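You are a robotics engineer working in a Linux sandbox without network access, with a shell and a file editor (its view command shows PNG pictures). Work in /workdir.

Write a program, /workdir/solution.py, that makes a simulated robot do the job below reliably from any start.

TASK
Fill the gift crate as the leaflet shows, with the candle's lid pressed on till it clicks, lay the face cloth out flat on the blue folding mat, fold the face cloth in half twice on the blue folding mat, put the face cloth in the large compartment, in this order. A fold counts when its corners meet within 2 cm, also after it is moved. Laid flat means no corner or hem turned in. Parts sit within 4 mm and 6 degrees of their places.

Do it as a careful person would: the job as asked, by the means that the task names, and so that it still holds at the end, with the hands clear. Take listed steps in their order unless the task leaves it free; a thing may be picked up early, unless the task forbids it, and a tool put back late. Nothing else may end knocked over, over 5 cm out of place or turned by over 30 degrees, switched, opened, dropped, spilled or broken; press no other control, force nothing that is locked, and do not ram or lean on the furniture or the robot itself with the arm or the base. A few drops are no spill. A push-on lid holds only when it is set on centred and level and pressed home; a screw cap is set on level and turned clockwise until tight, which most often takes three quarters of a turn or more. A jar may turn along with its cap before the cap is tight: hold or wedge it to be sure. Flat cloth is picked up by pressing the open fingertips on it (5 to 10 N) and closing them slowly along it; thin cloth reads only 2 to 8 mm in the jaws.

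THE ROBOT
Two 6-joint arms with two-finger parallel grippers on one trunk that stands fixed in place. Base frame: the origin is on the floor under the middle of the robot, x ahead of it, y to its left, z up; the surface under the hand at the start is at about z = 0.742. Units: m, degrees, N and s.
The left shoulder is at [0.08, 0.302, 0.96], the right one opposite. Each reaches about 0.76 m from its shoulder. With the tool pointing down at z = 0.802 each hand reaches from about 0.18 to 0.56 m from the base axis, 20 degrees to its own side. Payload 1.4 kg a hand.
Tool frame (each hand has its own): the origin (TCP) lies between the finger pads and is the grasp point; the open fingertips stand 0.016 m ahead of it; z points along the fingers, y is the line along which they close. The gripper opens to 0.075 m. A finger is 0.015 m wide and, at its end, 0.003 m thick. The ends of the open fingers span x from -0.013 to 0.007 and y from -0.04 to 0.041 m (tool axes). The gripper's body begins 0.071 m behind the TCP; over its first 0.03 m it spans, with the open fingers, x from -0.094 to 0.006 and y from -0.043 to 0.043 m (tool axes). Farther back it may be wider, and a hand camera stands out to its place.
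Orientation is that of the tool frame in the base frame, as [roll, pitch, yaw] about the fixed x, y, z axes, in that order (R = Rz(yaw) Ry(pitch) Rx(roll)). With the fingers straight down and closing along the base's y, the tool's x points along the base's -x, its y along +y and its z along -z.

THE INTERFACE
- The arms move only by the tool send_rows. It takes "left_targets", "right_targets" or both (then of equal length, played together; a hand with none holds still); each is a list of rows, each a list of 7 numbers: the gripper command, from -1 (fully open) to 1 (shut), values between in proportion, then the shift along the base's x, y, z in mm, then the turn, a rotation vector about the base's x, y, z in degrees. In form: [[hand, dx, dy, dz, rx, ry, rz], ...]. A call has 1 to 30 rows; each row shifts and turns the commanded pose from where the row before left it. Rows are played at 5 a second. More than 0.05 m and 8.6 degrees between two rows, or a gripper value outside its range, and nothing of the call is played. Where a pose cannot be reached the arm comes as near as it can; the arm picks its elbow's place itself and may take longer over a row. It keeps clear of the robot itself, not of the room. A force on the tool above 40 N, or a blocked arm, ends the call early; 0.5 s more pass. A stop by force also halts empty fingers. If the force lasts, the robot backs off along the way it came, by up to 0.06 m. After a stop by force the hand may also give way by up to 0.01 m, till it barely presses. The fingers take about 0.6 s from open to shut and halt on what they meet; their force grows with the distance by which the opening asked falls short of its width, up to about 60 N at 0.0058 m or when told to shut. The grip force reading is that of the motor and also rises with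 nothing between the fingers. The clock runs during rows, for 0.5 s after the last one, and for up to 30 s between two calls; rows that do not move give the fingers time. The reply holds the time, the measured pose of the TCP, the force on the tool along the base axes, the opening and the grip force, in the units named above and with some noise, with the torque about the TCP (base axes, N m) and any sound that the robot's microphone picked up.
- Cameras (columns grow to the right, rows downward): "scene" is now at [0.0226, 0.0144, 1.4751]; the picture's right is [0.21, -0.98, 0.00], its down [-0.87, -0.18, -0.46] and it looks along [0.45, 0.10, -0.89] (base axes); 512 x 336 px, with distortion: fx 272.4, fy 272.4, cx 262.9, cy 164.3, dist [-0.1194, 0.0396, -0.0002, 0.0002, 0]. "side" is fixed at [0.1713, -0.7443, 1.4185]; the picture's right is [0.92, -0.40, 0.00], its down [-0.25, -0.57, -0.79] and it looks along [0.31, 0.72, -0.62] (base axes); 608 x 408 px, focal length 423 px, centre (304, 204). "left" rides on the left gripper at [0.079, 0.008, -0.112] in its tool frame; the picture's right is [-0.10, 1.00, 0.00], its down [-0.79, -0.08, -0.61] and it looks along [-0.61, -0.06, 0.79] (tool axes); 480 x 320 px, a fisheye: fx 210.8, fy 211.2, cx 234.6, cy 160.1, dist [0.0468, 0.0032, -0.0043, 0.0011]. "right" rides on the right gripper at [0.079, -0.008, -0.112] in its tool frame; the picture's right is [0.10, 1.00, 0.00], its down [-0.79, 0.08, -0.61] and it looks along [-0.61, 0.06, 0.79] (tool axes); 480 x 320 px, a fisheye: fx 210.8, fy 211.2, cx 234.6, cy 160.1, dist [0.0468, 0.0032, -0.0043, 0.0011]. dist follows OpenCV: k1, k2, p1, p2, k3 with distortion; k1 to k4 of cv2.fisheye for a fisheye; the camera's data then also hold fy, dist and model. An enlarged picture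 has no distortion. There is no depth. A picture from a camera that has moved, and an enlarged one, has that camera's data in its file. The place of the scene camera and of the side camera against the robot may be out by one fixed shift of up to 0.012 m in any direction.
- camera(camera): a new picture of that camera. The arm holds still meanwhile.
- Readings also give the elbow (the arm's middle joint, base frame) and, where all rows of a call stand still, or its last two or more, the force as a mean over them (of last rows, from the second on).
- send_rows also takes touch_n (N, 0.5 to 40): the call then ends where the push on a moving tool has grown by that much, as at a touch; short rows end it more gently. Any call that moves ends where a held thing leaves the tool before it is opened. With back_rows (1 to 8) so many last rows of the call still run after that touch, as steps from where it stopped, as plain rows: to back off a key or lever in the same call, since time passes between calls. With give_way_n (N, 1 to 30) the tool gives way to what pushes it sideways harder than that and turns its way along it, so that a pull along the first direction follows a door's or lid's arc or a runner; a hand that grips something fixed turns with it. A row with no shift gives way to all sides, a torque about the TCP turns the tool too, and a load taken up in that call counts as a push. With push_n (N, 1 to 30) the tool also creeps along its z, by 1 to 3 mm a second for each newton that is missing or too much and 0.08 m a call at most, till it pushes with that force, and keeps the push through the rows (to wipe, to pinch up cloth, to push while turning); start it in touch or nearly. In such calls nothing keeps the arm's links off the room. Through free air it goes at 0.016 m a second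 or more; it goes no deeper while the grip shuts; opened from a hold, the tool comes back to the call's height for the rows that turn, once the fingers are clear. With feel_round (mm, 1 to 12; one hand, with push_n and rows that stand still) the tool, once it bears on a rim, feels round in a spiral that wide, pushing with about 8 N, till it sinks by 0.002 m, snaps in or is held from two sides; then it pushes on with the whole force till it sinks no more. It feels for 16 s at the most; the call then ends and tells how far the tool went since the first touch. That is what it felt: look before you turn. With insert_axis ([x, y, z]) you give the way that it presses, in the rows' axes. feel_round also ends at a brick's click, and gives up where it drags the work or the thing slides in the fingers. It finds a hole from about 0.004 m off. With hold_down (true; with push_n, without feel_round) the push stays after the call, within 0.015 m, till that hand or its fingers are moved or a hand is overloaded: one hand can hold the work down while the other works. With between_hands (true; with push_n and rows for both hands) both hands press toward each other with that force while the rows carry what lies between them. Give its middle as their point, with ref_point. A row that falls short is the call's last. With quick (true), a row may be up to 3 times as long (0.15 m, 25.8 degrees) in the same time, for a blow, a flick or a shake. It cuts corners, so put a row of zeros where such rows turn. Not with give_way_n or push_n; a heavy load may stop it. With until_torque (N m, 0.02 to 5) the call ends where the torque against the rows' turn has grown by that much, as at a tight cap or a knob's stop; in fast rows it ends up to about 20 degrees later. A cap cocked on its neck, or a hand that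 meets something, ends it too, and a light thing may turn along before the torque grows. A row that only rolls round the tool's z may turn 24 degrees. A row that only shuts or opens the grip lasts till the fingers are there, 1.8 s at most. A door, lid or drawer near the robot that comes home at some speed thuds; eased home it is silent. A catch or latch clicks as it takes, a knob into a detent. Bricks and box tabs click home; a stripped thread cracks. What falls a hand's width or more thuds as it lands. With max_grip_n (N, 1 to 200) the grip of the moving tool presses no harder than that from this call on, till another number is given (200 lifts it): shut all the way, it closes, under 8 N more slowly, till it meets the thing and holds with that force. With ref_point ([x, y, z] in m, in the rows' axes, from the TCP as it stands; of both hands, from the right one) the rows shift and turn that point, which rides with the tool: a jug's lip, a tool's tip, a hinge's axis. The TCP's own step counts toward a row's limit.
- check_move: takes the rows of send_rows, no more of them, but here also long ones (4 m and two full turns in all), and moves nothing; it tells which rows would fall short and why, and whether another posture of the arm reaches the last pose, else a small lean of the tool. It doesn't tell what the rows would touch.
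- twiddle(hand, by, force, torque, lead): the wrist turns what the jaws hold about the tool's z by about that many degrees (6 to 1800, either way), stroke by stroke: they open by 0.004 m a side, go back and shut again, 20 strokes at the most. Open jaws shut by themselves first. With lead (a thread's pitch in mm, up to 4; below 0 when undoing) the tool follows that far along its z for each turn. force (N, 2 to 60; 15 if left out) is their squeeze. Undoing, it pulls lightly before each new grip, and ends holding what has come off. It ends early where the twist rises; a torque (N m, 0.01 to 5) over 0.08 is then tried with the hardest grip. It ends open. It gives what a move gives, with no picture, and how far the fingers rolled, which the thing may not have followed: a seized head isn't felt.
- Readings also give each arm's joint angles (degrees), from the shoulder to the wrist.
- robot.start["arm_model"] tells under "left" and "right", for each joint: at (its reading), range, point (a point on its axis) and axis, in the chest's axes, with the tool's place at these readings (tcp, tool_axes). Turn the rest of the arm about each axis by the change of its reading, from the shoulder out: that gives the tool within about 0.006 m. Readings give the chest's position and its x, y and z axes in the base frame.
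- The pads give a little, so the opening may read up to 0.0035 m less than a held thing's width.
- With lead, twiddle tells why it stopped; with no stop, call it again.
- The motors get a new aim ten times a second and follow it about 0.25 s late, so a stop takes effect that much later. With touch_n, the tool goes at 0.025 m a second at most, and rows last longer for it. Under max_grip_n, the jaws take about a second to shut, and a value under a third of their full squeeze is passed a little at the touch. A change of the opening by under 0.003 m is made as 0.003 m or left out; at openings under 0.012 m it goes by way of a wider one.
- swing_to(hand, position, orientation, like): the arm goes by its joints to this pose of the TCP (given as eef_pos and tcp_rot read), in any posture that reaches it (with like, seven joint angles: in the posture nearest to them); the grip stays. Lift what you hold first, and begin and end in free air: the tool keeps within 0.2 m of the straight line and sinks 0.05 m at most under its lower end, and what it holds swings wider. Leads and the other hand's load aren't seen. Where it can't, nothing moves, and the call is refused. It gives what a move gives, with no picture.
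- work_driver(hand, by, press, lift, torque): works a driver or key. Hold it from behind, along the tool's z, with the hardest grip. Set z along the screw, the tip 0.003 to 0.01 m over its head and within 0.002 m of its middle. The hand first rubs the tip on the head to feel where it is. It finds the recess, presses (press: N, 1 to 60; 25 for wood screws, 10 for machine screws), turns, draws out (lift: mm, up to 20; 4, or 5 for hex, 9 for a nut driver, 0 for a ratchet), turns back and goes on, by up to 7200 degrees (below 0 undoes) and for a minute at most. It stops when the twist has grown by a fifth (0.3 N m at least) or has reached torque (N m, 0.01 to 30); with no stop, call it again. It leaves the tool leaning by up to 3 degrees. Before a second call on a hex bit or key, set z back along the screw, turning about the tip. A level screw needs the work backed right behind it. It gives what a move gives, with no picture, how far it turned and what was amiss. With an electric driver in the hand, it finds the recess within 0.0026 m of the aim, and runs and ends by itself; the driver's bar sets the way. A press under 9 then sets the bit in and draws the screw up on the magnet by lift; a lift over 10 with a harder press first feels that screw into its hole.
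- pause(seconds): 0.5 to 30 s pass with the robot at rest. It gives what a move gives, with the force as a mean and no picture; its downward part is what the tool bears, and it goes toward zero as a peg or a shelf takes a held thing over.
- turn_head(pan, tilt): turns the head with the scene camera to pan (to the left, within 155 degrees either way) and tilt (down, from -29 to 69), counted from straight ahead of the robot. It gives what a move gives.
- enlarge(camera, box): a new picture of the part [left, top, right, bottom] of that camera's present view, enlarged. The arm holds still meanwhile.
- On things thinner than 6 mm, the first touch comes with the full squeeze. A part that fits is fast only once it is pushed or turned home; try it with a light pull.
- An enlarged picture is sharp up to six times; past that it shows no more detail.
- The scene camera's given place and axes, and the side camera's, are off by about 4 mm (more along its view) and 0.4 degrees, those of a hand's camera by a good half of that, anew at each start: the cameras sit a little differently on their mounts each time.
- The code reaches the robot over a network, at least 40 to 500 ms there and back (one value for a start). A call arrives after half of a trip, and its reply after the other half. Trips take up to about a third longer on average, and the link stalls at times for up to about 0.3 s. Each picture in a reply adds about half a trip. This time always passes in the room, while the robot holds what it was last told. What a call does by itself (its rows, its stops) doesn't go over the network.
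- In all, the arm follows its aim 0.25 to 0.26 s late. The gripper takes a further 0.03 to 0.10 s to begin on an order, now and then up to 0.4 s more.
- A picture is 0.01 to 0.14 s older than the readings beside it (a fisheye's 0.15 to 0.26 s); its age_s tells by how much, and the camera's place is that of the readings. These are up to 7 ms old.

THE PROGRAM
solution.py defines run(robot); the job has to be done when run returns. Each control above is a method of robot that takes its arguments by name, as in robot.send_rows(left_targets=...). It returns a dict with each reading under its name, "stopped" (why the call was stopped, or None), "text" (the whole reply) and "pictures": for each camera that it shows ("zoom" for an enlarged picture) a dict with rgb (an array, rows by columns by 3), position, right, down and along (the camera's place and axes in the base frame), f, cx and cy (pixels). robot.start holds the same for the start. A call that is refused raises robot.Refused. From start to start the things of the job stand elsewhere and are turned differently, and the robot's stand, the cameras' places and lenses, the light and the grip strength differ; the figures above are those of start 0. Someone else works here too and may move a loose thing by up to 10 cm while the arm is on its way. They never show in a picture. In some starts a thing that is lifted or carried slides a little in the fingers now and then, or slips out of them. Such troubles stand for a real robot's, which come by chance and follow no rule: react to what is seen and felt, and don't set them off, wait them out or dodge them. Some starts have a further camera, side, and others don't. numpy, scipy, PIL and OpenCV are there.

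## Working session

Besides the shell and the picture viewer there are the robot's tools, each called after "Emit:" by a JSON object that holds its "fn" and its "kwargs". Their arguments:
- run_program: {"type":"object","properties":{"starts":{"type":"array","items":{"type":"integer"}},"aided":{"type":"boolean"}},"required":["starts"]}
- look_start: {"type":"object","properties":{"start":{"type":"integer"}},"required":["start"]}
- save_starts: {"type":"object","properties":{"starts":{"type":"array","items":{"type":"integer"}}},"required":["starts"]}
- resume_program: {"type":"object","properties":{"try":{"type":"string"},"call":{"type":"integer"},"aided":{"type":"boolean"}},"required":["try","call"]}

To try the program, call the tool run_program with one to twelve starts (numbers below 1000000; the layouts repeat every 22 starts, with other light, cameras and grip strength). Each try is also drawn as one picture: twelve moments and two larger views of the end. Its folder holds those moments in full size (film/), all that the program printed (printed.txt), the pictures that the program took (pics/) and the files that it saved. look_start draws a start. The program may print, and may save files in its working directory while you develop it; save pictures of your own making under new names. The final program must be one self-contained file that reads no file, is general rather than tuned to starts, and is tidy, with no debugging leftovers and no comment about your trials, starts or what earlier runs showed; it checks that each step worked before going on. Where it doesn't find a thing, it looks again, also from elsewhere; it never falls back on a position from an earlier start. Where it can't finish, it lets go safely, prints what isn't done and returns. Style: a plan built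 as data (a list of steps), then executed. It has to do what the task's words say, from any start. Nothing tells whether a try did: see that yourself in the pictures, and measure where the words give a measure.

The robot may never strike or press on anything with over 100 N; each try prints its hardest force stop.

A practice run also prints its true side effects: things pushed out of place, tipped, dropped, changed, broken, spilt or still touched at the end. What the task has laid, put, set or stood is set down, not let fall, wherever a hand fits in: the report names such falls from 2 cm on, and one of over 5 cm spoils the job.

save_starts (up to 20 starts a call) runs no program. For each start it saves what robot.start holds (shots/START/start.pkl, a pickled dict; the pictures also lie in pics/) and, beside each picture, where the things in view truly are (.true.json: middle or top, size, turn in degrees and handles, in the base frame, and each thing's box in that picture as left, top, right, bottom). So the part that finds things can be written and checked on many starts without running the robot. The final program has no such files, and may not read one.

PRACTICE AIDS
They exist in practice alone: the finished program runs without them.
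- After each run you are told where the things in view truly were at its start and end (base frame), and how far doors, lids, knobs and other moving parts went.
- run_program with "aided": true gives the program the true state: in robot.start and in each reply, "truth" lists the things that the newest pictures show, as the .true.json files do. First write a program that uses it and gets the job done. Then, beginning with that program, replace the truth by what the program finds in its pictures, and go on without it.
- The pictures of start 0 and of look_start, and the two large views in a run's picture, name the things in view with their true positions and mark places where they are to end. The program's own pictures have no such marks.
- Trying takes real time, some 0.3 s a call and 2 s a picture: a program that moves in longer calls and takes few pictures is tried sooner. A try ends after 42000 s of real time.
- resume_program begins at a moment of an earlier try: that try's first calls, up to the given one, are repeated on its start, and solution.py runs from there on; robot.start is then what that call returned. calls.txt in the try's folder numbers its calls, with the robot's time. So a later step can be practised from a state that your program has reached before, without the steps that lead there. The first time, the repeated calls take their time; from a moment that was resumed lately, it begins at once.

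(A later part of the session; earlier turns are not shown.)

View /workdir/view/a.png

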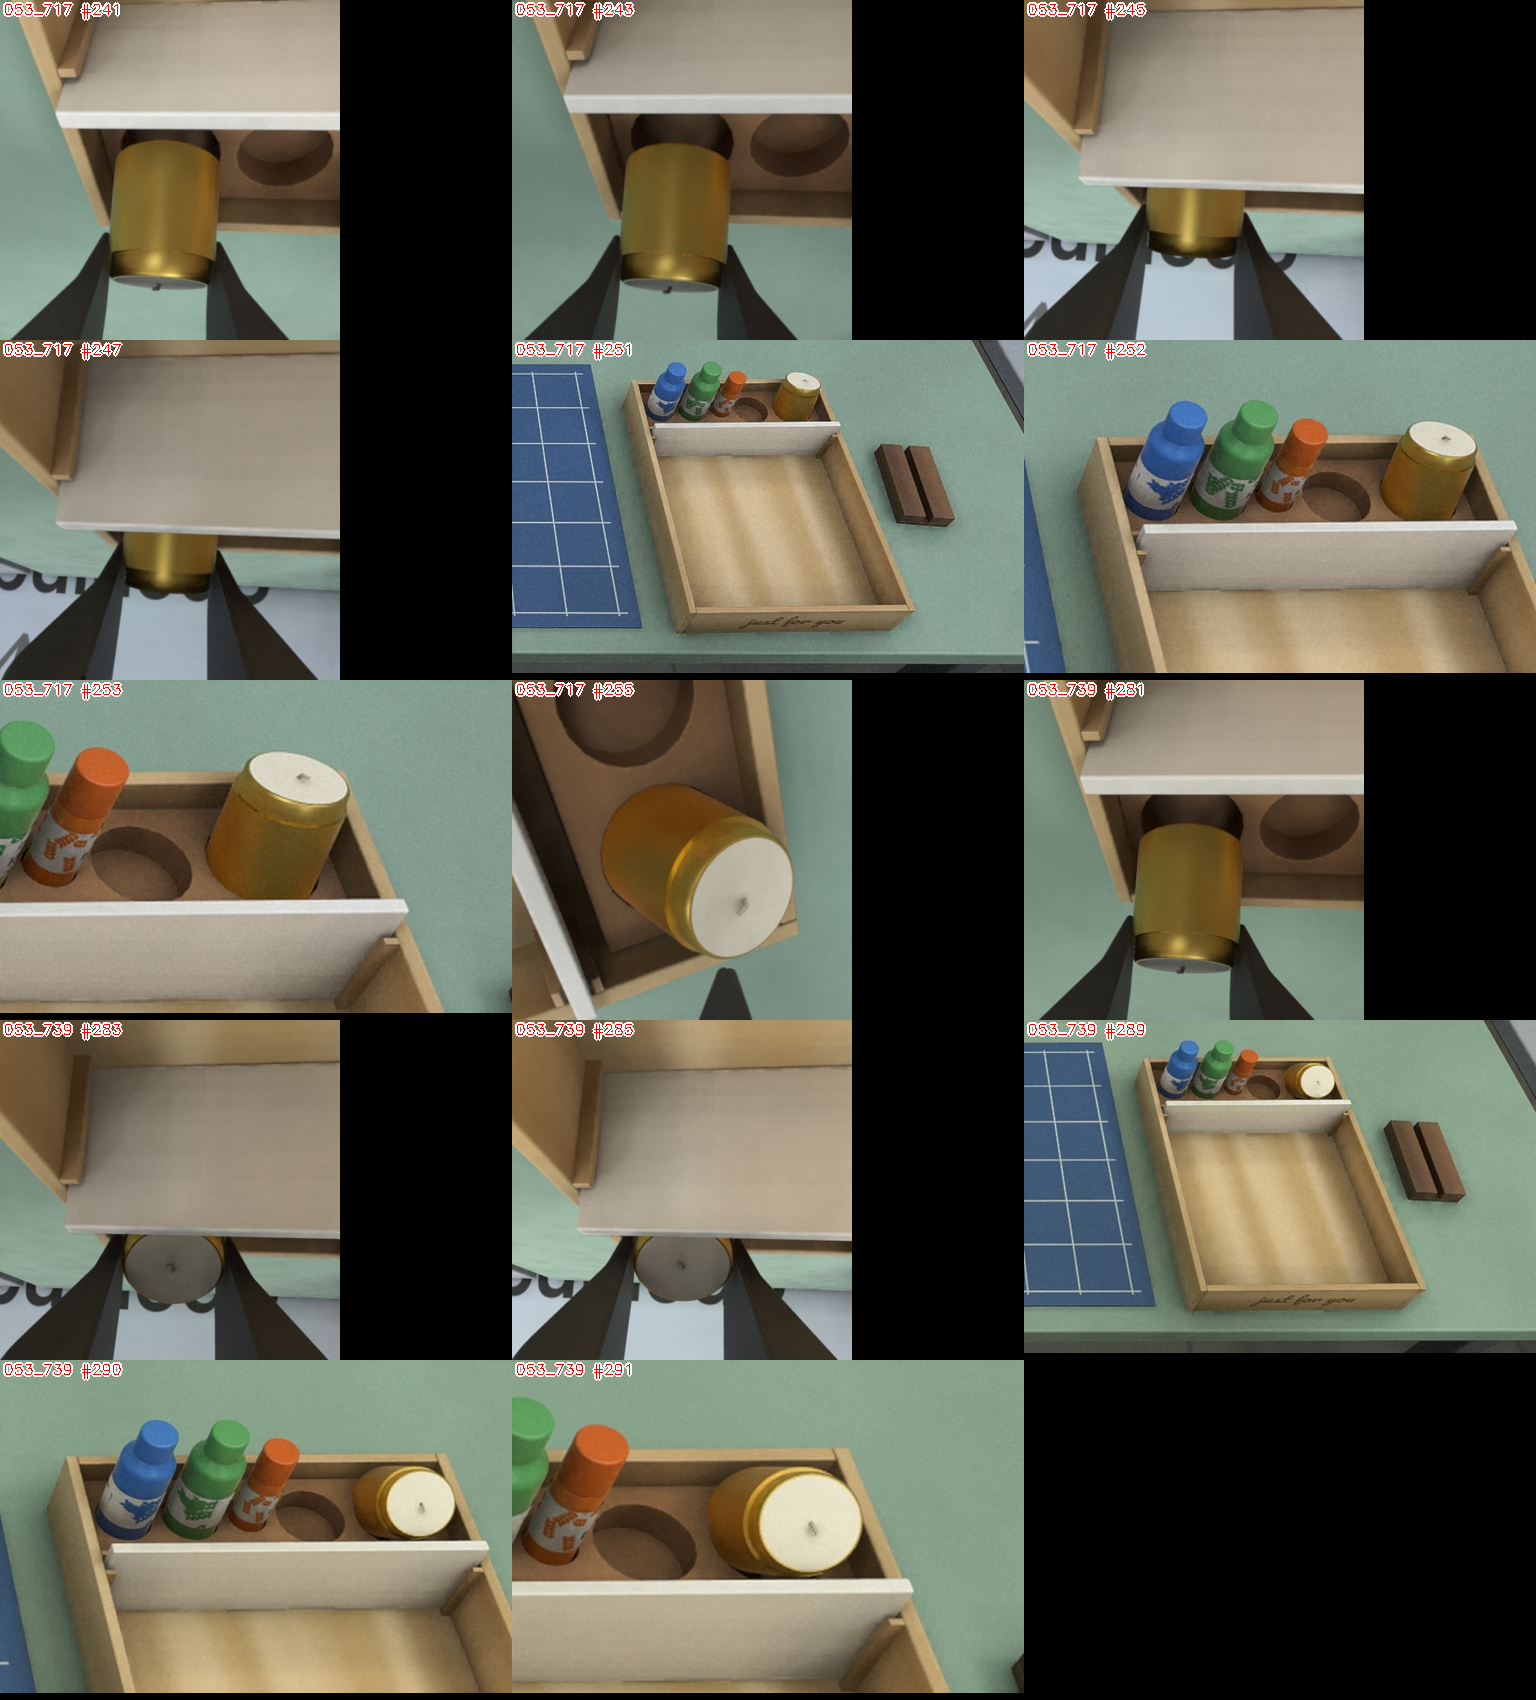

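```bash
cd /workdir && cp src/e_plan.py dev/e_plan_053_lidhooks.py && cp src_052/* src/ && cat src/f_bench.py
```

```text
# ---------------------------------------------------------------- the workplace

PARKED = {hand: Pose((0.26, 0.50 * SIDE[hand], 0.95), attitude(0, 10)) for hand in HANDS}
HEAD_TILT = 54
SURE, LIKELY = 0.68, 0.5

# hand poses for calibration: offset from the mat's middle (y toward the hand's side), inward heading, tilt
CALIBRATION = (((-0.02, 0.16, 0.14), 40, 10), ((0.06, 0.16, 0.12), 0, 25), ((0.11, 0.16, 0.12), 35, 35),
               ((0.0, 0.15, 0.12), 95, 15), ((-0.07, 0.15, 0.12), 40, 25))


class Bench:
    """Knows what stands where on the table, and takes the hands about among it."""

    def __init__(self, robot):
        self.rig = Rig(robot)
        self.arms = self.rig.arms
        self.parts = make_parts()
        self.fixtures = {"trunk": Part("trunk", "", [box((0, 160), 420, (700, 970))], pose=Pose()),
                         "holder": Part("holder", "", [box(45, 25, (0, 17))], holes=[box(50, 7, (5, 30))]),
                         "leaflet": Part("leaflet", "white", [box(3, 210, (0, 300))]),
                         "heap": Part("heap", "cloth", [cylinder(90, (0, 35)), cylinder(60, (0, 55))])}
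        self.mat = None

    def things(self, *but):
        return [thing for thing in (*self.parts.values(), *self.fixtures.values())
                if thing.pose is not None and thing not in but]

    def find_mat(self):
        """Finds the mat and fixes the head camera's seat by its grid. Returns points of bare table."""
        rig = self.rig
        rig.move(PARKED)
        table = CHART[100:350:10, 80:620:10].reshape(-1, 3) + TABLE_Z * UP
        for pan in (0, 15, -15):
            whole = rig.turn_head(pan, HEAD_TILT)
            rig.balance("scene", whole, table)
            rough = rough_mat(whole)
            if rough is None:
                continue
            view = rig.look("scene", rough([(x, y, 0) for x in (-0.18, 0.18) for y in (-0.19, 0.19)]))
            camera = locate_camera(view, rough, 0.015, 1.5)
            if camera is not None:
                seen = view.reported @ camera.inv() @ rough
                self.mat = level(view.on_plane(view.project(seen.p), MAT_Z), seen.yaw)
                rig.head_seat = view.reported.inv() @ self.mat @ rough.inv() @ camera
                self.note_fixtures(rig.place_camera("scene", whole))
                return table[whole.lookup(shrink(whole.mask("table"), 5), whole.project(table))]
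        raise Failed("the folding mat is not to be seen")

    def note_fixtures(self, view):
        foot = leaflet_foot(view, self.mat)
        self.fixtures["leaflet"].pose = foot and foot @ Pose(R=about(EY, 15))
        cloth = CHART[largest_blob(shrink(chart_of(view, view.mask("cloth"), TABLE_Z + 0.02), 5))]
        self.fixtures["heap"].pose = level(at_height(cloth.mean(0), TABLE_Z)) if len(cloth) else None

    def calibrate(self):
        """Ties the head camera and both arms to the mat's grid."""
        table = self.find_mat()
        for index, (offset, heading, tilt) in enumerate(CALIBRATION * 2):
            poses = {}
            for hand, arm in self.arms.items():
                pose = Pose(self.mat(np.multiply(offset, (1, SIDE[hand], 1 + index // 5 * 0.3))),
                            attitude(-heading * SIDE[hand], tilt))
                nearer = stack([pose.shifted(-0.01 * step * EX) for step in range(20)])
                poses[hand] = nearer[np.argmax(arm.margin(nearer) > 5)]
            self.rig.move(poses, ease=4)
            for hand, arm in self.arms.items():
                view = self.rig.look(hand)
                if index == 0:
                    self.rig.balance(hand, view, table)
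                camera = locate_camera(view, self.mat)
                if camera is not None:
                    arm.learn(camera)
            if index >= 4 and all(len(arm.sightings) >= 4 for arm in self.arms.values()):
                return
        raise Failed("the hand cameras can't make out the mat's grid")

    def travel(self, targets, widths=None, ease=0):
        """Takes the hands over everything to their targets; a hand with no target is parked."""
        paths = {}
        for hand, arm in self.arms.items():
            target = targets.get(hand, PARKED[hand])
            if hand in targets or norm(target.p - arm.aim.p) > 0.01:
                paths[hand] = plan_way(arm, target, self.things(arm.load))
        stopped = paths and self.rig.move(paths, ease=ease, widths=widths)
        if stopped:
            raise Failed(f"a hand was stopped on its way: {stopped}")

    def hover(self, arm, pose, width=None):
        """Takes the hand to the pose and lets it come to rest there."""
        self.travel({arm.hand: pose}, {arm.hand: arm.width if width is None else width}, ease=4)
        self.rig.come_to_rest(arm)

    def settle(self, part, pose):
        """Notes the part's pose; what is seated in it goes along."""
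        for other in self.parts.values():
            if other.seated_in is part:
                self.settle(other, pose @ part.pose.inv() @ other.pose)
        part.pose = pose

    def close_look(self, part, poses, leeway=None):
        """The best sighting of the part near one of the poses in an enlarged picture from the head.

        A round part that does not show well in a seat may be wedged there at a slant.
        """
        view, things = self.rig.look("scene", poses[0](part.hull), 0.035), self.things()
        leeway = doubt(5, 1, 0, 4 * part.shows_yaw(poses[0])) if leeway is None else leeway
        best = best_of(track(view, part, pose, leeway, things) for pose in poses)
        if not part.round or best.quality > SURE or poses[0](part.hull)[:, 2].min() < MAT_Z + 0.01:
            return best
        slants = [displaced(part, poses[0], np.r_[0.004 * (UP + way), np.radians(10) * np.cross(UP, way)])
                  for way in map(direction, range(0, 360, 60))]
        wedged = best_of(track(view, part, pose, doubt(2.5, 2.5, 3.5, 0), things) for pose in slants)
        return wedged if wedged.quality > max(best.quality + 0.12, SURE) else best

    def accept(self, part, sighting, least=LIKELY):
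        """Notes where the part is if the sighting is good enough; returns whether it is."""
        good = sighting is not None and sighting.quality > least
        if good:
            self.settle(part, sighting.pose)
        return good

    def tiles(self, x=0.12):
        return [self.rig.look("scene", self.mat([(x, y + 0.2, 0), (x, y - 0.2, 0), (x + 0.24, y, 0.03), (x - 0.27, y, 0)]))
                for y in (0.38, 0, -0.38)]

    def outlooks(self):
        """Sets of pictures of the table: from the head, from the head turned to each side, and from the hands."""
        self.travel({})
        yield self.tiles() + self.tiles(-0.08)
        yield [self.rig.look("scene")]
        for hand, side in SIDE.items():
            self.travel({hand: Pose((0.36, 0.05 * side, 0.95), attitude(0, 20))})
            self.rig.turn_head(35 * side, HEAD_TILT)
            views = [self.rig.look("scene", (x, 0.58 * side, TABLE_Z), 0.16) for x in (0.35, 0.65)]
            self.rig.turn_head(0, HEAD_TILT)
            yield views
        for heading in (-25, 25):
            self.travel({hand: Pose((0.5, 0.3 * side, 0.93), attitude(heading * side, 10)) for hand, side in SIDE.items()})
            views = [self.rig.look(hand) for hand in HANDS]
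            self.travel({})
            yield views

    def search(self, part, views):
        """Close sightings of whatever may be the part in these pictures."""
        others = self.things(part)
        if part.name == "divider" and self.fixtures["holder"].pose:
            blinds = self.things(part, self.parts["crate"])
            rough = [pose for fallen in (False, True) for pose in rough_poses(views, part, blinds, fallen)[:1]]
            return [fit_patch(self.rig.look("scene", pose(part.hull), 0.06), part, pose, others) for pose in rough]
        rough = []
        for fallen in (False,) if part.name in ("crate", "lid") else (False, True):
            spotted = sorted(filter(None, (spot(view, part, others, fallen) for view in views)), key=lambda sighting: -sighting.evidence)
            rough += [sighting.pose for sighting in spotted if sighting.quality > 0.35][:2]
        if part.name == "crate":
            return [self.close_look(part, [pose]) for pose in rough]
        return [fit_edges(self.rig.look("scene", pose(part.hull), 0.045), part, pose, others) for pose in rough]

    def find(self, part, *guesses, mistrust=0.0):
        """Looks for the part where it was, then at the guesses and all over the table, any way up.

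        Mistrust makes it look longer, and counts against sightings that leave the part where it was.
        """
        def judged(sighting):
            unmoved = part.pose is not None and norm(sighting.pose(part.middle) - part.pose(part.middle)) < 0.012
            return replace(sighting, quality=sighting.quality - mistrust * (unmoved or sighting.quality < LIKELY))

        self.travel({})
        best = part.pose and judged(self.close_look(part, [part.pose]))
        if self.accept(part, best, SURE):
            return
        best = best_of([best] + [judged(self.close_look(part, [pose])) for pose in guesses])
        for views in self.outlooks():
            best = best_of([best, *map(judged, self.search(part, views))])
            if self.accept(part, best, 0.6 + mistrust):
                return
        if not self.accept(part, best, LIKELY - mistrust):
            raise Failed(f"the {part.name} is not to be seen")

    def survey(self, *but):
        """Brings the poses of the crate and the loose parts up to date."""
        self.travel({})
        views = self.tiles()
        loose = [part for part in self.parts.values() if not part.seated_in and part not in but]
        # a part that stands behind another shows more surely once the other is known
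        for _ in range(2):
            loose = [part for part in loose
                     if not self.accept(part, best_of(spot(view, part, self.things()) for view in views), SURE)]
        for part in loose:
            if part.pose is None or self.close_look(part, [part.pose]).quality < 0.35:
                self.find(part)
        holder = self.fixtures["holder"]
        holder.pose = holder.pose or self.parts["divider"].pose.at_height(TABLE_Z)
```

```bash
cd /workdir && cat src/e_plan.py
```

```text
# ---------------------------------------------------------------- planning

TIP = np.array([0.003, 0.0, 0.0145])
TRUNK_X, TRUNK_Z = 0.168, 0.9

# sections of a finger in the tool's axes, in millimetres: z, front x, back x, thickness
FINGER = ((14.5, 6, -3, 2.5), (9, 7, -8.5, 4), (4, 7, -13, 5), (-3, 7, -20, 6), (-11, 7, -27, 8),
          (-20, 9, -36, 11), (-30, 11, -46, 17), (-40, 14, -60, 24), (-55, 18, -88, 31))


def hand_balls(hand):
    """Balls that cover the shut hand: their centres, their radii, and how they move as the jaws open."""
    balls = [(x, side * thick / 2, z, thick / 2, side / 2) for z, front, back, thick in FINGER
             for x in np.linspace(back + thick / 2.5, front - thick / 2.5, 5) for side in (-1, 1)]
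    balls += [(-44 + 40 * np.cos(angle), 38 * np.sin(angle), -81, 10, 0) for angle in np.arange(14) * np.pi / 7]
    balls += [(-44, 0, z, 34, 0) for z in (-105, -145, -185)] + [(x, 0, -126, 9, 0) for x in (10, 35, 60)]
    balls += [(84, y - 8 * SIDE[hand], -124, 15, 0) for y in (-7, 7)]
    balls = np.array(balls, float)
    centres = balls[:, :3] / 1000
    return centres, balls[:, 3] / 1000 + 0.025 * np.maximum(norm(centres) - 0.03, 0), balls[:, 4:] * EY


HAND_BALLS = {hand: hand_balls(hand) for hand in HANDS}


def gaps_to(things, points, radii):
    """How far each ball is from the nearest of the things, up to 0.03."""
    radii = np.broadcast_to(radii, points.shape[:-1])
    gaps = np.full(radii.shape, 0.03)
    for thing in things:
        near = (np.abs(thing.pose.local(points) - thing.middle) - thing.half).max(-1) < radii + 0.03
        gaps[near] = np.minimum(gaps[near], thing.distance(points[near]) - radii[near])
    return gaps


def hand_clearance(arm, poses, widths, things):
    """For each tool pose, the least gap of the fingers to the things, and of the rest of the hand also to table and trunk."""
    centres, radii, opens = HAND_BALLS[arm.hand]
    points = poses(centres + np.reshape(widths, (-1, 1, 1)) * opens)
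    gaps, ends = gaps_to(things, points, radii), centres[:, 2] > -0.025
    x, z = points[..., 0] - arm.errors[9], points[..., 2]
    room = np.minimum(z - MAT_Z, np.maximum(x - TRUNK_X, z - TRUNK_Z)) - radii
    return gaps[:, ends].min(1), np.minimum(gaps, room)[:, ~ends].min(1)


def hand_gaps(poses):
    """For each pair of tool poses, given by hand, how near the two hands come to each other."""
    left, right = (poses[hand](HAND_BALLS[hand][0]) for hand in HANDS)
    return (norm(left[:, :, None] - right[:, None]) - HAND_BALLS["left"][1][:, None] - HAND_BALLS["right"][1]).min((1, 2))


def awkwardness(arm, poses, widths, things, rise):
    """A cost for each tool pose: infinite where the arm can't hold it and rise from it, or the hand has no room."""
    margin = np.minimum(arm.margin(poses), arm.margin(poses.raised(rise)))
    costs, fine = np.full(len(margin), np.inf), margin > 0.3
    if fine.any():
        poses = poses[fine]
        fingers, body = hand_clearance(arm, poses, np.broadcast_to(widths, fine.shape)[fine], things)
        twist = np.abs(arm.chain.inverse(poses)[0] - arm.chain.limits.mean(1))[:, 4:].sum(1)
        costs[fine] = np.where((fingers > -0.001) & (body > -0.002), 0, np.inf) + 0.25 * twist ** 2 + (
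            np.exp(-margin[fine, None] / (4, 16)).sum(1) * 2 + 4 * np.exp(-fingers / 0.002) + 6 * np.exp(-body / 0.006))
    return costs


def fingertips_at(point, heading, tilt, roll=0.0):
    """The tool's pose with the fingertips at the point, set forward so that the pads bear right above it."""
    axes = attitude(heading, tilt, roll)
    return Pose(point + 0.00019 * np.clip(tilt - 21, -34, 34) * direction(heading) - axes @ TIP, axes)


@dataclass
class Hold:
    """The tool's pose and tilt in a part's frame, the width between the jaws, and how much wider they may open."""
    tool: Pose
    tilt: float
    width: float
    spare: float
    cost: float


def hold_at(point, heading, tilt, width, spare, cost):
    """A hold from lengths in millimetres."""
    return Hold(fingertips_at(np.array(point) / 1000, heading, tilt), tilt, width / 1000, spare / 1000,
                cost + ((tilt - 15) / 40) ** 2)


# where round parts may be taken: height of the fingertips, width there, and a cost for a poor grip
GRIPS = {"shower gel": ((70.5, 18.6, 0.6), (46, 28, 0), (36, 28, 0.3)),
         "lotion": ((70.5, 18.6, 0.6), (46, 28, 0), (36, 28, 0.3)),
         "lip balm": ((58, 18, 0.6), (50, 18, 0), (36, 18, 0.3)),
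         "bath salts": ((53, 34, 0.8), (47, 34, 0), (34, 34, 0.3)),
         "candle": ((38, 35.2, 3), (28, 38, 0.6), (24, 38, 0)),
         "lid": ((6.5, 39.2, 1.5), (4, 39.2, 0))}

# where shut fingertips take hold of a part to slide it over the table, how far it may be slid, and how far they bear down
HOOKS = {"crate": ([(-0.106, 0, 0.030), (-0.106, 0.075, 0.030)], 0.042, 0.0),
         "insert": ([(x / 1000, 0, 0.020) for x, radius in HOLES.values() if radius > 12], 0.12, 0.0),
         "lid": (np.array([(8, 0, 13), (2, 12, 13), (2, -12, 13), (0, 0, 13), (-8, 0, 13), (-14, 0, 13)]) / 1000, 0.06, 0.012)}


def hooks_of(part):
    """A fallen divider or insert is pushed by one of its ends, a fallen round part is drawn by its upper side."""
    if not part.fallen:
        return HOOKS.get(part.name, ([], 0, 0))
    if not part.round:
        return [part.middle + side * 0.106 * EX for side in (-1, 1)], 0.12, 0.004
    top = part.half[0] * unit(at_height(part.pose.R[2], 0))
    return [part.middle * along + about(UP, turn) @ top for along in (1, 0.5, 1.5) for turn in (-45, 0, 45)], 0.06, 0.008


def roll_of(part):
    """By how many degrees, in quarter turns, the part has rolled over about its length."""
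    return 90 * round(np.degrees(np.arctan2(*part.pose.R[2, 1:])) / 90)


def end_holds(part, roll):
    """Holds from above near the ends of a long box that has rolled over so far."""
    turn = about(EX, -roll)
    top, width = Pose(part.middle + turn[:, 2] * part.half, turn), 2000 * abs(turn[:, 1] @ part.half)
    holds = [hold_at((x, 0, -deep), heading, tilt, width, spare, ((abs(x) - 55) / 20) ** 2 + (6 - deep) / 5 + (20 - spare) / 4)
             for x in (-80, -65, -50, -35, 35, 50, 65, 80) for deep in (4, 11) for heading in (0, 180)
             for tilt in range(-10, 61, 10) for spare in (12, 20)]
    return [replace(hold, tool=top @ hold.tool) for hold in holds]


FACE_HOLDS = [hold_at((x, 0, 34), 0, tilt, 6, 22, ((x + 35) / 15) ** 2) for x in range(-50, 41, 15) for tilt in range(-40, 51, 10)]


def lowest_tip(tool, width):
    return tool(TIP)[2] - abs(tool.R[2, 1]) * width / 2


def holds_of(part):
    """The ways to hold the part, and the turns that leave it looking the same."""
    tilts = range(-10, 71, 5)
    if part.round:
        tilts = range(-175, 181, 5) if part.fallen else tilts
        holds = [hold_at((0, 0, z), 0, tilt, width, 16, cost) for z, width, cost in GRIPS[part.name] for tilt in tilts]
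        return holds, range(0, 360, 10)
    if part.fallen:
        holds = end_holds(part, roll_of(part))
        return [hold for hold in holds if lowest_tip(part.pose @ hold.tool, hold.width + hold.spare) > TABLE_Z - 0.003], (0,)
    if part.name == "divider":
        return FACE_HOLDS, (0, 180)
    webs, tilts = ((-56.4, 12, 1.5), (-8, 32, 0), (46.4, 11, 1)), np.r_[0:30:5, 30:56:2.5]
    return ([hold_at((x, 0, 16), heading, tilt, width, 14, cost)
             for x, width, cost in webs for heading in (-90, 90) for tilt in tilts[tilts <= 45]]
            + [hold_at((x, 0, 12), heading, tilt, 52, 18, (x / 70) ** 2)
               for x in range(-75, 76, 25) for heading in (0, 180) for tilt in tilts]), (0,)


@dataclass
class Carry:
    """One carry of a part: the arm, its hold, the tool's pose in the part's frame, and where the part goes."""
    arm: Arm
    hold: Hold
    grip: Pose
    place: Pose
    final: bool


class Planner:
    """Rates the ways to take and place one part among the other things. After failed tries it favours other holds."""

    def __init__(self, part, arms, things, failures=0):
        self.part, self.arms, self.things = part, arms, things
        holds, turns = holds_of(part)
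        centres, radii, _ = HAND_BALLS["right"]
        self.holds = [hold for hold in holds if (part.distance(part.pose(hold.tool(centres))) > radii)[centres[:, 2] < -0.07].all()]
        self.grips = (stack([level((0, 0, 0), turn) for turn in turns] * len(self.holds))
                      @ stack([hold.tool for hold in self.holds for _ in turns]))
        self.tilts = np.array([hold.tilt for hold in self.holds])
        self.widths, self.spares, self.costs = np.repeat(
            [(hold.width, hold.spare, hold.cost / 2) for hold in self.holds], len(turns), 0).T
        self.costs += np.clip(failures - 1, 0, 3) * (np.random.default_rng(failures).random(len(self.costs)) < 0.93)

    def rate(self, hand, pose, entries=None):
        """For each hold, the least cost and the grip that has it, with the part at the pose.

        A pose in a seat comes with the two poses from which the part enters it, with one or the other end first.
        """
        even = np.abs((pose @ self.grips).R[:, 2, 1]) < (0.12 if self.part.round else 0.7)
        arm, grips, widths, costs = self.arms[hand], self.grips[even], self.widths[even], np.where(even, self.costs, np.inf)
        if entries is None:
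            costs[even] += awkwardness(arm, pose @ grips, widths + self.spares[even], self.things, 0.02)
        else:
            tools = entries[np.int_(grips.R[:, 0, 0] <= 0)] @ grips
            costs[even] += (awkwardness(arm, pose @ grips, widths + 0.004, self.things, 0)
                            + awkwardness(arm, tools, widths, self.things, 0.012) + np.clip(14 - arm.margin(tools), 0, 9) / 2)
        costs = costs.reshape(len(self.holds), -1)
        return costs.min(1), self.grips[np.arange(len(costs)) * costs.shape[1] + costs.argmin(1)]

    def cost_to_take(self, pose):
        return min(self.rate(hand, pose)[0].min() for hand in HANDS)

    def carry(self, goal, entries, tilts, stages):
        """The first carry on the cheapest way to the goal, or None.

        The part may be retaken at the stages; its last hold should be tilted within the given span.
        """
        poses = [self.part.pose] + stages
        rated = [{hand: self.rate(hand, pose) for hand in HANDS} for pose in poses]
        seat = self.rate("right", goal, entries)
        seat[0][:] += 2 * np.abs(self.tilts - np.clip(self.tilts, *tilts))
        best = [(np.inf, None)] * len(poses)
        for i in list(range(len(poses))) * 2 + [0]:
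            ends = [(hand, poses[j], rated[j][hand], best[j][0] + 2)
                    for j in range(1, len(poses)) for hand in HANDS if j != i]
            for hand, pose, (costs, grips), onward in [("right", goal, seat, 0.0)] + ends:
                totals = rated[i][hand][0] + costs + onward
                k = totals.argmin()
                if totals[k] < best[i][0]:
                    grip = rated[i][hand][1][k]
                    place = pose @ grips[k] @ grip.inv()
                    best[i] = totals[k], Carry(self.arms[hand], self.holds[k], grip, place, pose is goal)
        return best[0][1]

    def hand_over(self):
        """The carry that takes the fallen part up, and the one with which the other hand takes it over from its top; or None."""
        part, rolled = self.part, roll_of(self.part)
        holds = [hold for hold in end_holds(part, 0) if hold.cost < 1.5 and hold.spare > 0.015] if part.holes else [
            replace(hold, tool=level((0, 0, 0), turn) @ hold.tool) for hold in FACE_HOLDS if hold.cost < 1.5 for turn in (0, 180)]
        grips = stack([hold.tool for hold in holds])
        turns = [about(EX, rolled * share) for share in (0.22, 0.5, 0.78)]
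        if abs(rolled) > 90:
            turns = [about(EY, pitch) @ about(EX, roll) for pitch in (-35, 0, 35) for roll in (-90, 90)]
        places = stack([Pose((x, 0, 0.88), about(UP, yaw) @ turn) for x in (0.36, 0.42) for yaw in range(0, 360, 20) for turn in turns])
        best, least = None, np.inf
        for giver, taker in (self.arms.values(), reversed(self.arms.values())):
            taking, edge_grips = self.rate(giver.hand, part.pose)
            receiving = np.array([awkwardness(taker, places @ hold.tool, 0.04, [], 0.04) + hold.cost for hold in holds])
            for i in np.argsort(taking)[:20]:
                gaps = hand_gaps({giver.hand: stack([edge_grips[i]]), taker.hand: grips})
                costs = (taking[i] + awkwardness(giver, places @ edge_grips[i], FULL_OPENING, [], 0.04) + receiving
                         + np.where(gaps > 0.055, 0, np.inf)[:, None])
                j, k = np.unravel_index(costs.argmin(), costs.shape)
                if costs[j, k] < least:
                    least, best = costs[j, k], (Carry(giver, self.holds[i], edge_grips[i], places[k], False),
                                                Carry(taker, holds[j], grips[j], Pose(), False))
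        return best


def trail(part, hook, shift):
    """The poses that the part slides through when its hook is drawn by the shift. Wedged in a hole, it turns little."""
    pose, inertia = part.pose, (part.half[0] ** 2 + part.half[1] ** 2) * (1.5 if part.holes else 0.25)
    for _ in range(12):
        lever = at_height(pose(hook) - pose(part.middle), 0) * (not part.round)
        turn = np.cross(lever, shift / 12) / (inertia + lever @ lever)
        pose = Pose(pose.p + shift / 12 + lever - rotation(turn) @ lever, rotation(turn) @ pose.R)
        yield pose


def least_room(part, things):
    """How near the part may come to the things as it is slid: hardly nearer than it is, if they are close already."""
    gap = gaps_to(things, part.pose(part.hull), 0).min()
    return min(0.006, gap - 0.001, 1.5 * gap)


def plan_slide(part, arms, things, cost_at, gain):
    """The arm, first tool pose, shift and end of a slide that lowers cost_at by at least the gain, or None."""
    hooks, farthest, down = hooks_of(part)
    arm = min(arms.values(), key=lambda arm: norm(part.pose.p - arm.chain.base))
    room, best, least = least_room(part, things), None, cost_at(part.pose) - gain
    for hook in hooks if least > 2 else []:
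        out = bearing(part.pose(hook) - arm.chain.base)
        tools = stack([fingertips_at(part.pose(hook), out, tilt, roll)
                       for tilt in np.arange(0, 76, 2.5) for roll in (-110, -90, -65, -45, 0, 45, 65, 90, 110)])
        first = awkwardness(arm, tools, 0, things, 0.03)
        tools, first = tools[first < np.inf], first[first < np.inf]
        lever = at_height(part.pose(hook) - part.pose(part.middle), 0)
        ways = [-unit(lever)] if part.fallen and not part.round else [
            way for way in map(direction, range(90, 271, 18)) if part.name != "crate" or way @ unit(lever) > 0.92]
        for way in ways if len(first) else []:
            # the fingertips slip over a round part as they draw it, so they had best begin at its trailing side
            slipping = part.round * 200 * max(0, way @ lever + 0.012)
            for step, pose in enumerate(trail(part, hook, farthest * way), 1):
                if gaps_to(things, pose(part.hull), 0).min() < room:
                    break
                if step % 3 == 0:
                    shift = way * farthest * step / 12
                    costs = first + sum(awkwardness(arm, tools.shifted(shift * s - down / 2 * UP), 0, things, 0) for s in (0.5, 1))
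                    total = costs.min() / 6 + step / 12 + slipping + cost_at(pose)
                    if total < least:
                        best, least = (arm, tools[costs.argmin()], shift, pose), total
    return best


def plan_drag(part, arms, things, spot):
    """The arm, the width of its jaws, the tool's pose and the shift that take the lying part nearer to the spot, or None."""
    middle, hull, room = part.pose(part.middle), part.pose(part.hull), least_room(part, things)
    shifts = [length * direction(angle) for length in (0.04, 0.08, 0.12) for angle in range(0, 360, 30)]
    shifts = [shift for shift in shifts if norm(middle + shift - spot) < norm(middle - spot)
              and gaps_to(things, hull + np.linspace(0 * shift, shift, 9)[:, None], 0).min() > room]
    best, least = None, np.inf
    for arm, width, along in product(arms.values(), np.linspace(2 * part.half[0] + 0.012, FULL_OPENING, 3), (0, -0.6, 0.6)):
        axes = np.array([attitude(bearing(middle - arm.chain.base) + turn, tilt, roll)
                         for turn in (-30, 0, 30) for tilt in range(0, 66, 5) for roll in range(-120, 121, 15)])
        tips = part.pose(part.middle * (1 + along)) + 0.004 * axes[:, :, 2]
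        tools = Pose(tips - axes @ TIP, axes)[tips[:, 2] - np.abs(axes[:, 2, 1]) * width / 2 > MAT_Z]
        skew = np.abs(tools.R[:, :, 1] @ part.pose.R[:, 2])
        first = awkwardness(arm, tools, width, things + [part], 0.03) + 8 * skew * np.sqrt(1 - skew ** 2 + 1e-9)
        tools, first = tools[np.argsort(first)[:12]], np.sort(first)[:12]
        for shift in shifts if (first < np.inf).any() else []:
            costs = first + 4 * abs(along) + 30 * norm(middle + shift - spot)
            costs += sum(awkwardness(arm, tools.shifted(shift * s), width, things, 0.03) for s in (0.5, 1)) / 4
            if costs.min() < least:
                best, least = (arm, width, tools[costs.argmin()], shift), costs.min()
    return best


@dataclass
class Station:
    """A point of a stroke with cloth.

    It gives the place of the fingertips (the lower one's height), the bearing from the inner to the outer finger,
    how far the tips lean that way, by how many degrees these two may give, the width of the jaws,
    and the hand's best tilt about the line between the fingers, with its leeway.
    """
    point: np.ndarray
    facing: float
    lean: float = 0.0
    give: tuple = (30, 30)
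    width: float = 0.004
    tilt: tuple = (20, 35)


def plan_stroke(arm, stations, things):
    """The cost and the tool's poses of the way that keeps closest to the stations; the cost is infinite if there is none."""
    def turns(axis, angles):
        return np.array([about(axis, angle) for angle in angles])

    def clear(a, b):
        centres, radii, _ = HAND_BALLS[arm.hand]
        body, way = centres[:, 2] < -0.07, stack([a.toward(b, share) for share in np.linspace(0, 1, 9)])
        return gaps_to(things, way(centres[body]), radii[body]).min() > 0.007

    def follow(heading):
        total, poses, before = 0.0, [], None
        for station in stations:
            spans = [np.linspace(-give, give, 7 if give else 1) for give in station.give] + [np.arange(-20, 60, 7.5)]
            axes = (turns(UP, station.facing + spans[0])[:, None, None] @ turns(-EY, station.lean + spans[1])[:, None]
                    @ np.array([attitude(heading, tilt) for tilt in spans[2]])).reshape(-1, 3, 3)
            choices = np.stack(np.meshgrid(*spans, indexing="ij"), -1).reshape(-1, 3)
            tools = Pose(station.point - axes @ TIP + np.abs(axes[:, 2, 1:2]) * station.width / 2 * UP, axes)
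            costs = awkwardness(arm, tools, station.width, things, -0.006)
            costs += norm((choices - (0, 0, station.tilt[0])) / (25, 25, station.tilt[1])) ** 2
            costs += 0 if before is None else norm((choices - before) / 25) ** 2
            best = next((i for i in np.argsort(costs)[:40] if clear(poses[-1] if poses else tools[i].raised(0.07), tools[i])), None)
            if best is None or costs[best] == np.inf:
                return np.inf, poses
            total, before = total + costs[best], choices[best]
            poses.append(tools[best])
        return total / len(stations), poses

    return min(map(follow, (-90, 90)), key=lambda way: way[0])


def plan_way(arm, target, things):
    """Tool poses, a row apart, of the lowest way to the target that keeps the hand and its load clear."""
    def between(a, b, stride):
        q_a, q_b = arm.joints_for(a)[0], arm.joints_for(b)[0]
        middle = arm.pose_at((q_a + q_b) / 2)
        length = max(max(norm(end.p - middle.p), end.angle_to(middle) / 175) for end in (a, b))
        return [arm.pose_at(q) for q in np.linspace(q_a, q_b, int(2 * length / stride + 1.95))]

    start, width = arm.aim, max(arm.opening, 0.06 * (arm.load is None))
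    for lift in np.arange(0, 0.2, 0.015):
        a, b = (end.at_height(max(end.p[2], min(start.p[2], target.p[2]) + lift)) for end in (start, target))
        poses = stack(between(a, b, 0.015))
        gap = np.min(hand_clearance(arm, poses, width, things))
        if arm.load:
            points = poses(arm.held(arm.load.hull))
            gap = min(gap, gaps_to(things, points, 0.004).min(), points[..., 2].min() - MAT_Z)
        if gap > 0.014 and poses.p[:, 2].min() > MAT_Z + 0.025:
            break
    return [pose for ends in ((start, a), (a, b), (b, target)) for pose in between(*ends, 0.04)[1:]]
```

```bash
cd /workdir; cat src/j_main.py
```

```text
# ---------------------------------------------------------------- the job

GIFTS = ("lip balm", "lotion", "shower gel", "candle", "bath salts")
SETBACKS = 6


@dataclass
class Step:
    """A step of the job. Its action checks its own result; if that fails, the job goes on so many steps back."""
    words: str
    action: callable
    back: int = 0


def make_plan(bench, packer, folder):
    return [
        Step("calibrate the cameras and arms on the folding mat", bench.calibrate),
        Step("find the crate and what goes in it", bench.survey),
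        Step("slide the divider into its slots", partial(packer.pack, "divider")),
        Step("lay the cork insert behind the divider", partial(packer.pack, "insert")),
        Step("find the gifts again", bench.survey),
        *(Step(f"stand the {name} in its hole", partial(packer.pack, name)) for name in GIFTS),
        Step("press the lid on the candle till it clicks", partial(packer.pack, "lid")),
        Step("lay the face cloth out flat on the mat", folder.spread),
        Step("fold the face cloth in half", partial(folder.fold, 1), back=1),
        Step("fold the face cloth in half again", partial(folder.fold, 2), back=2),
        Step("put the face cloth in the large compartment", folder.stow, back=3),
        Step("make sure that the crate is still filled as the leaflet shows", packer.confirm),
    ]


def run(robot):
    bench = Bench(robot)
    packer, folder = Packer(bench), Folder(bench)
    plan, done, setbacks = make_plan(bench, packer, folder), 0, 0
    while done < len(plan) and setbacks < SETBACKS:
        step = plan[done]
        try:
            step.action()
            done += 1
        except Exception as failure:
            print(f"Could not {step.words}: {failure}")
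            done, setbacks = done - step.back, setbacks + 1
            try:
                packer.free_hands()
                bench.travel({})
            except Exception as failure:
                print(f"Could not clear the hands: {failure}")
    print("Not done: " + "; ".join(step.words for step in plan[done:]) if done < len(plan) else "All steps are done.")
```

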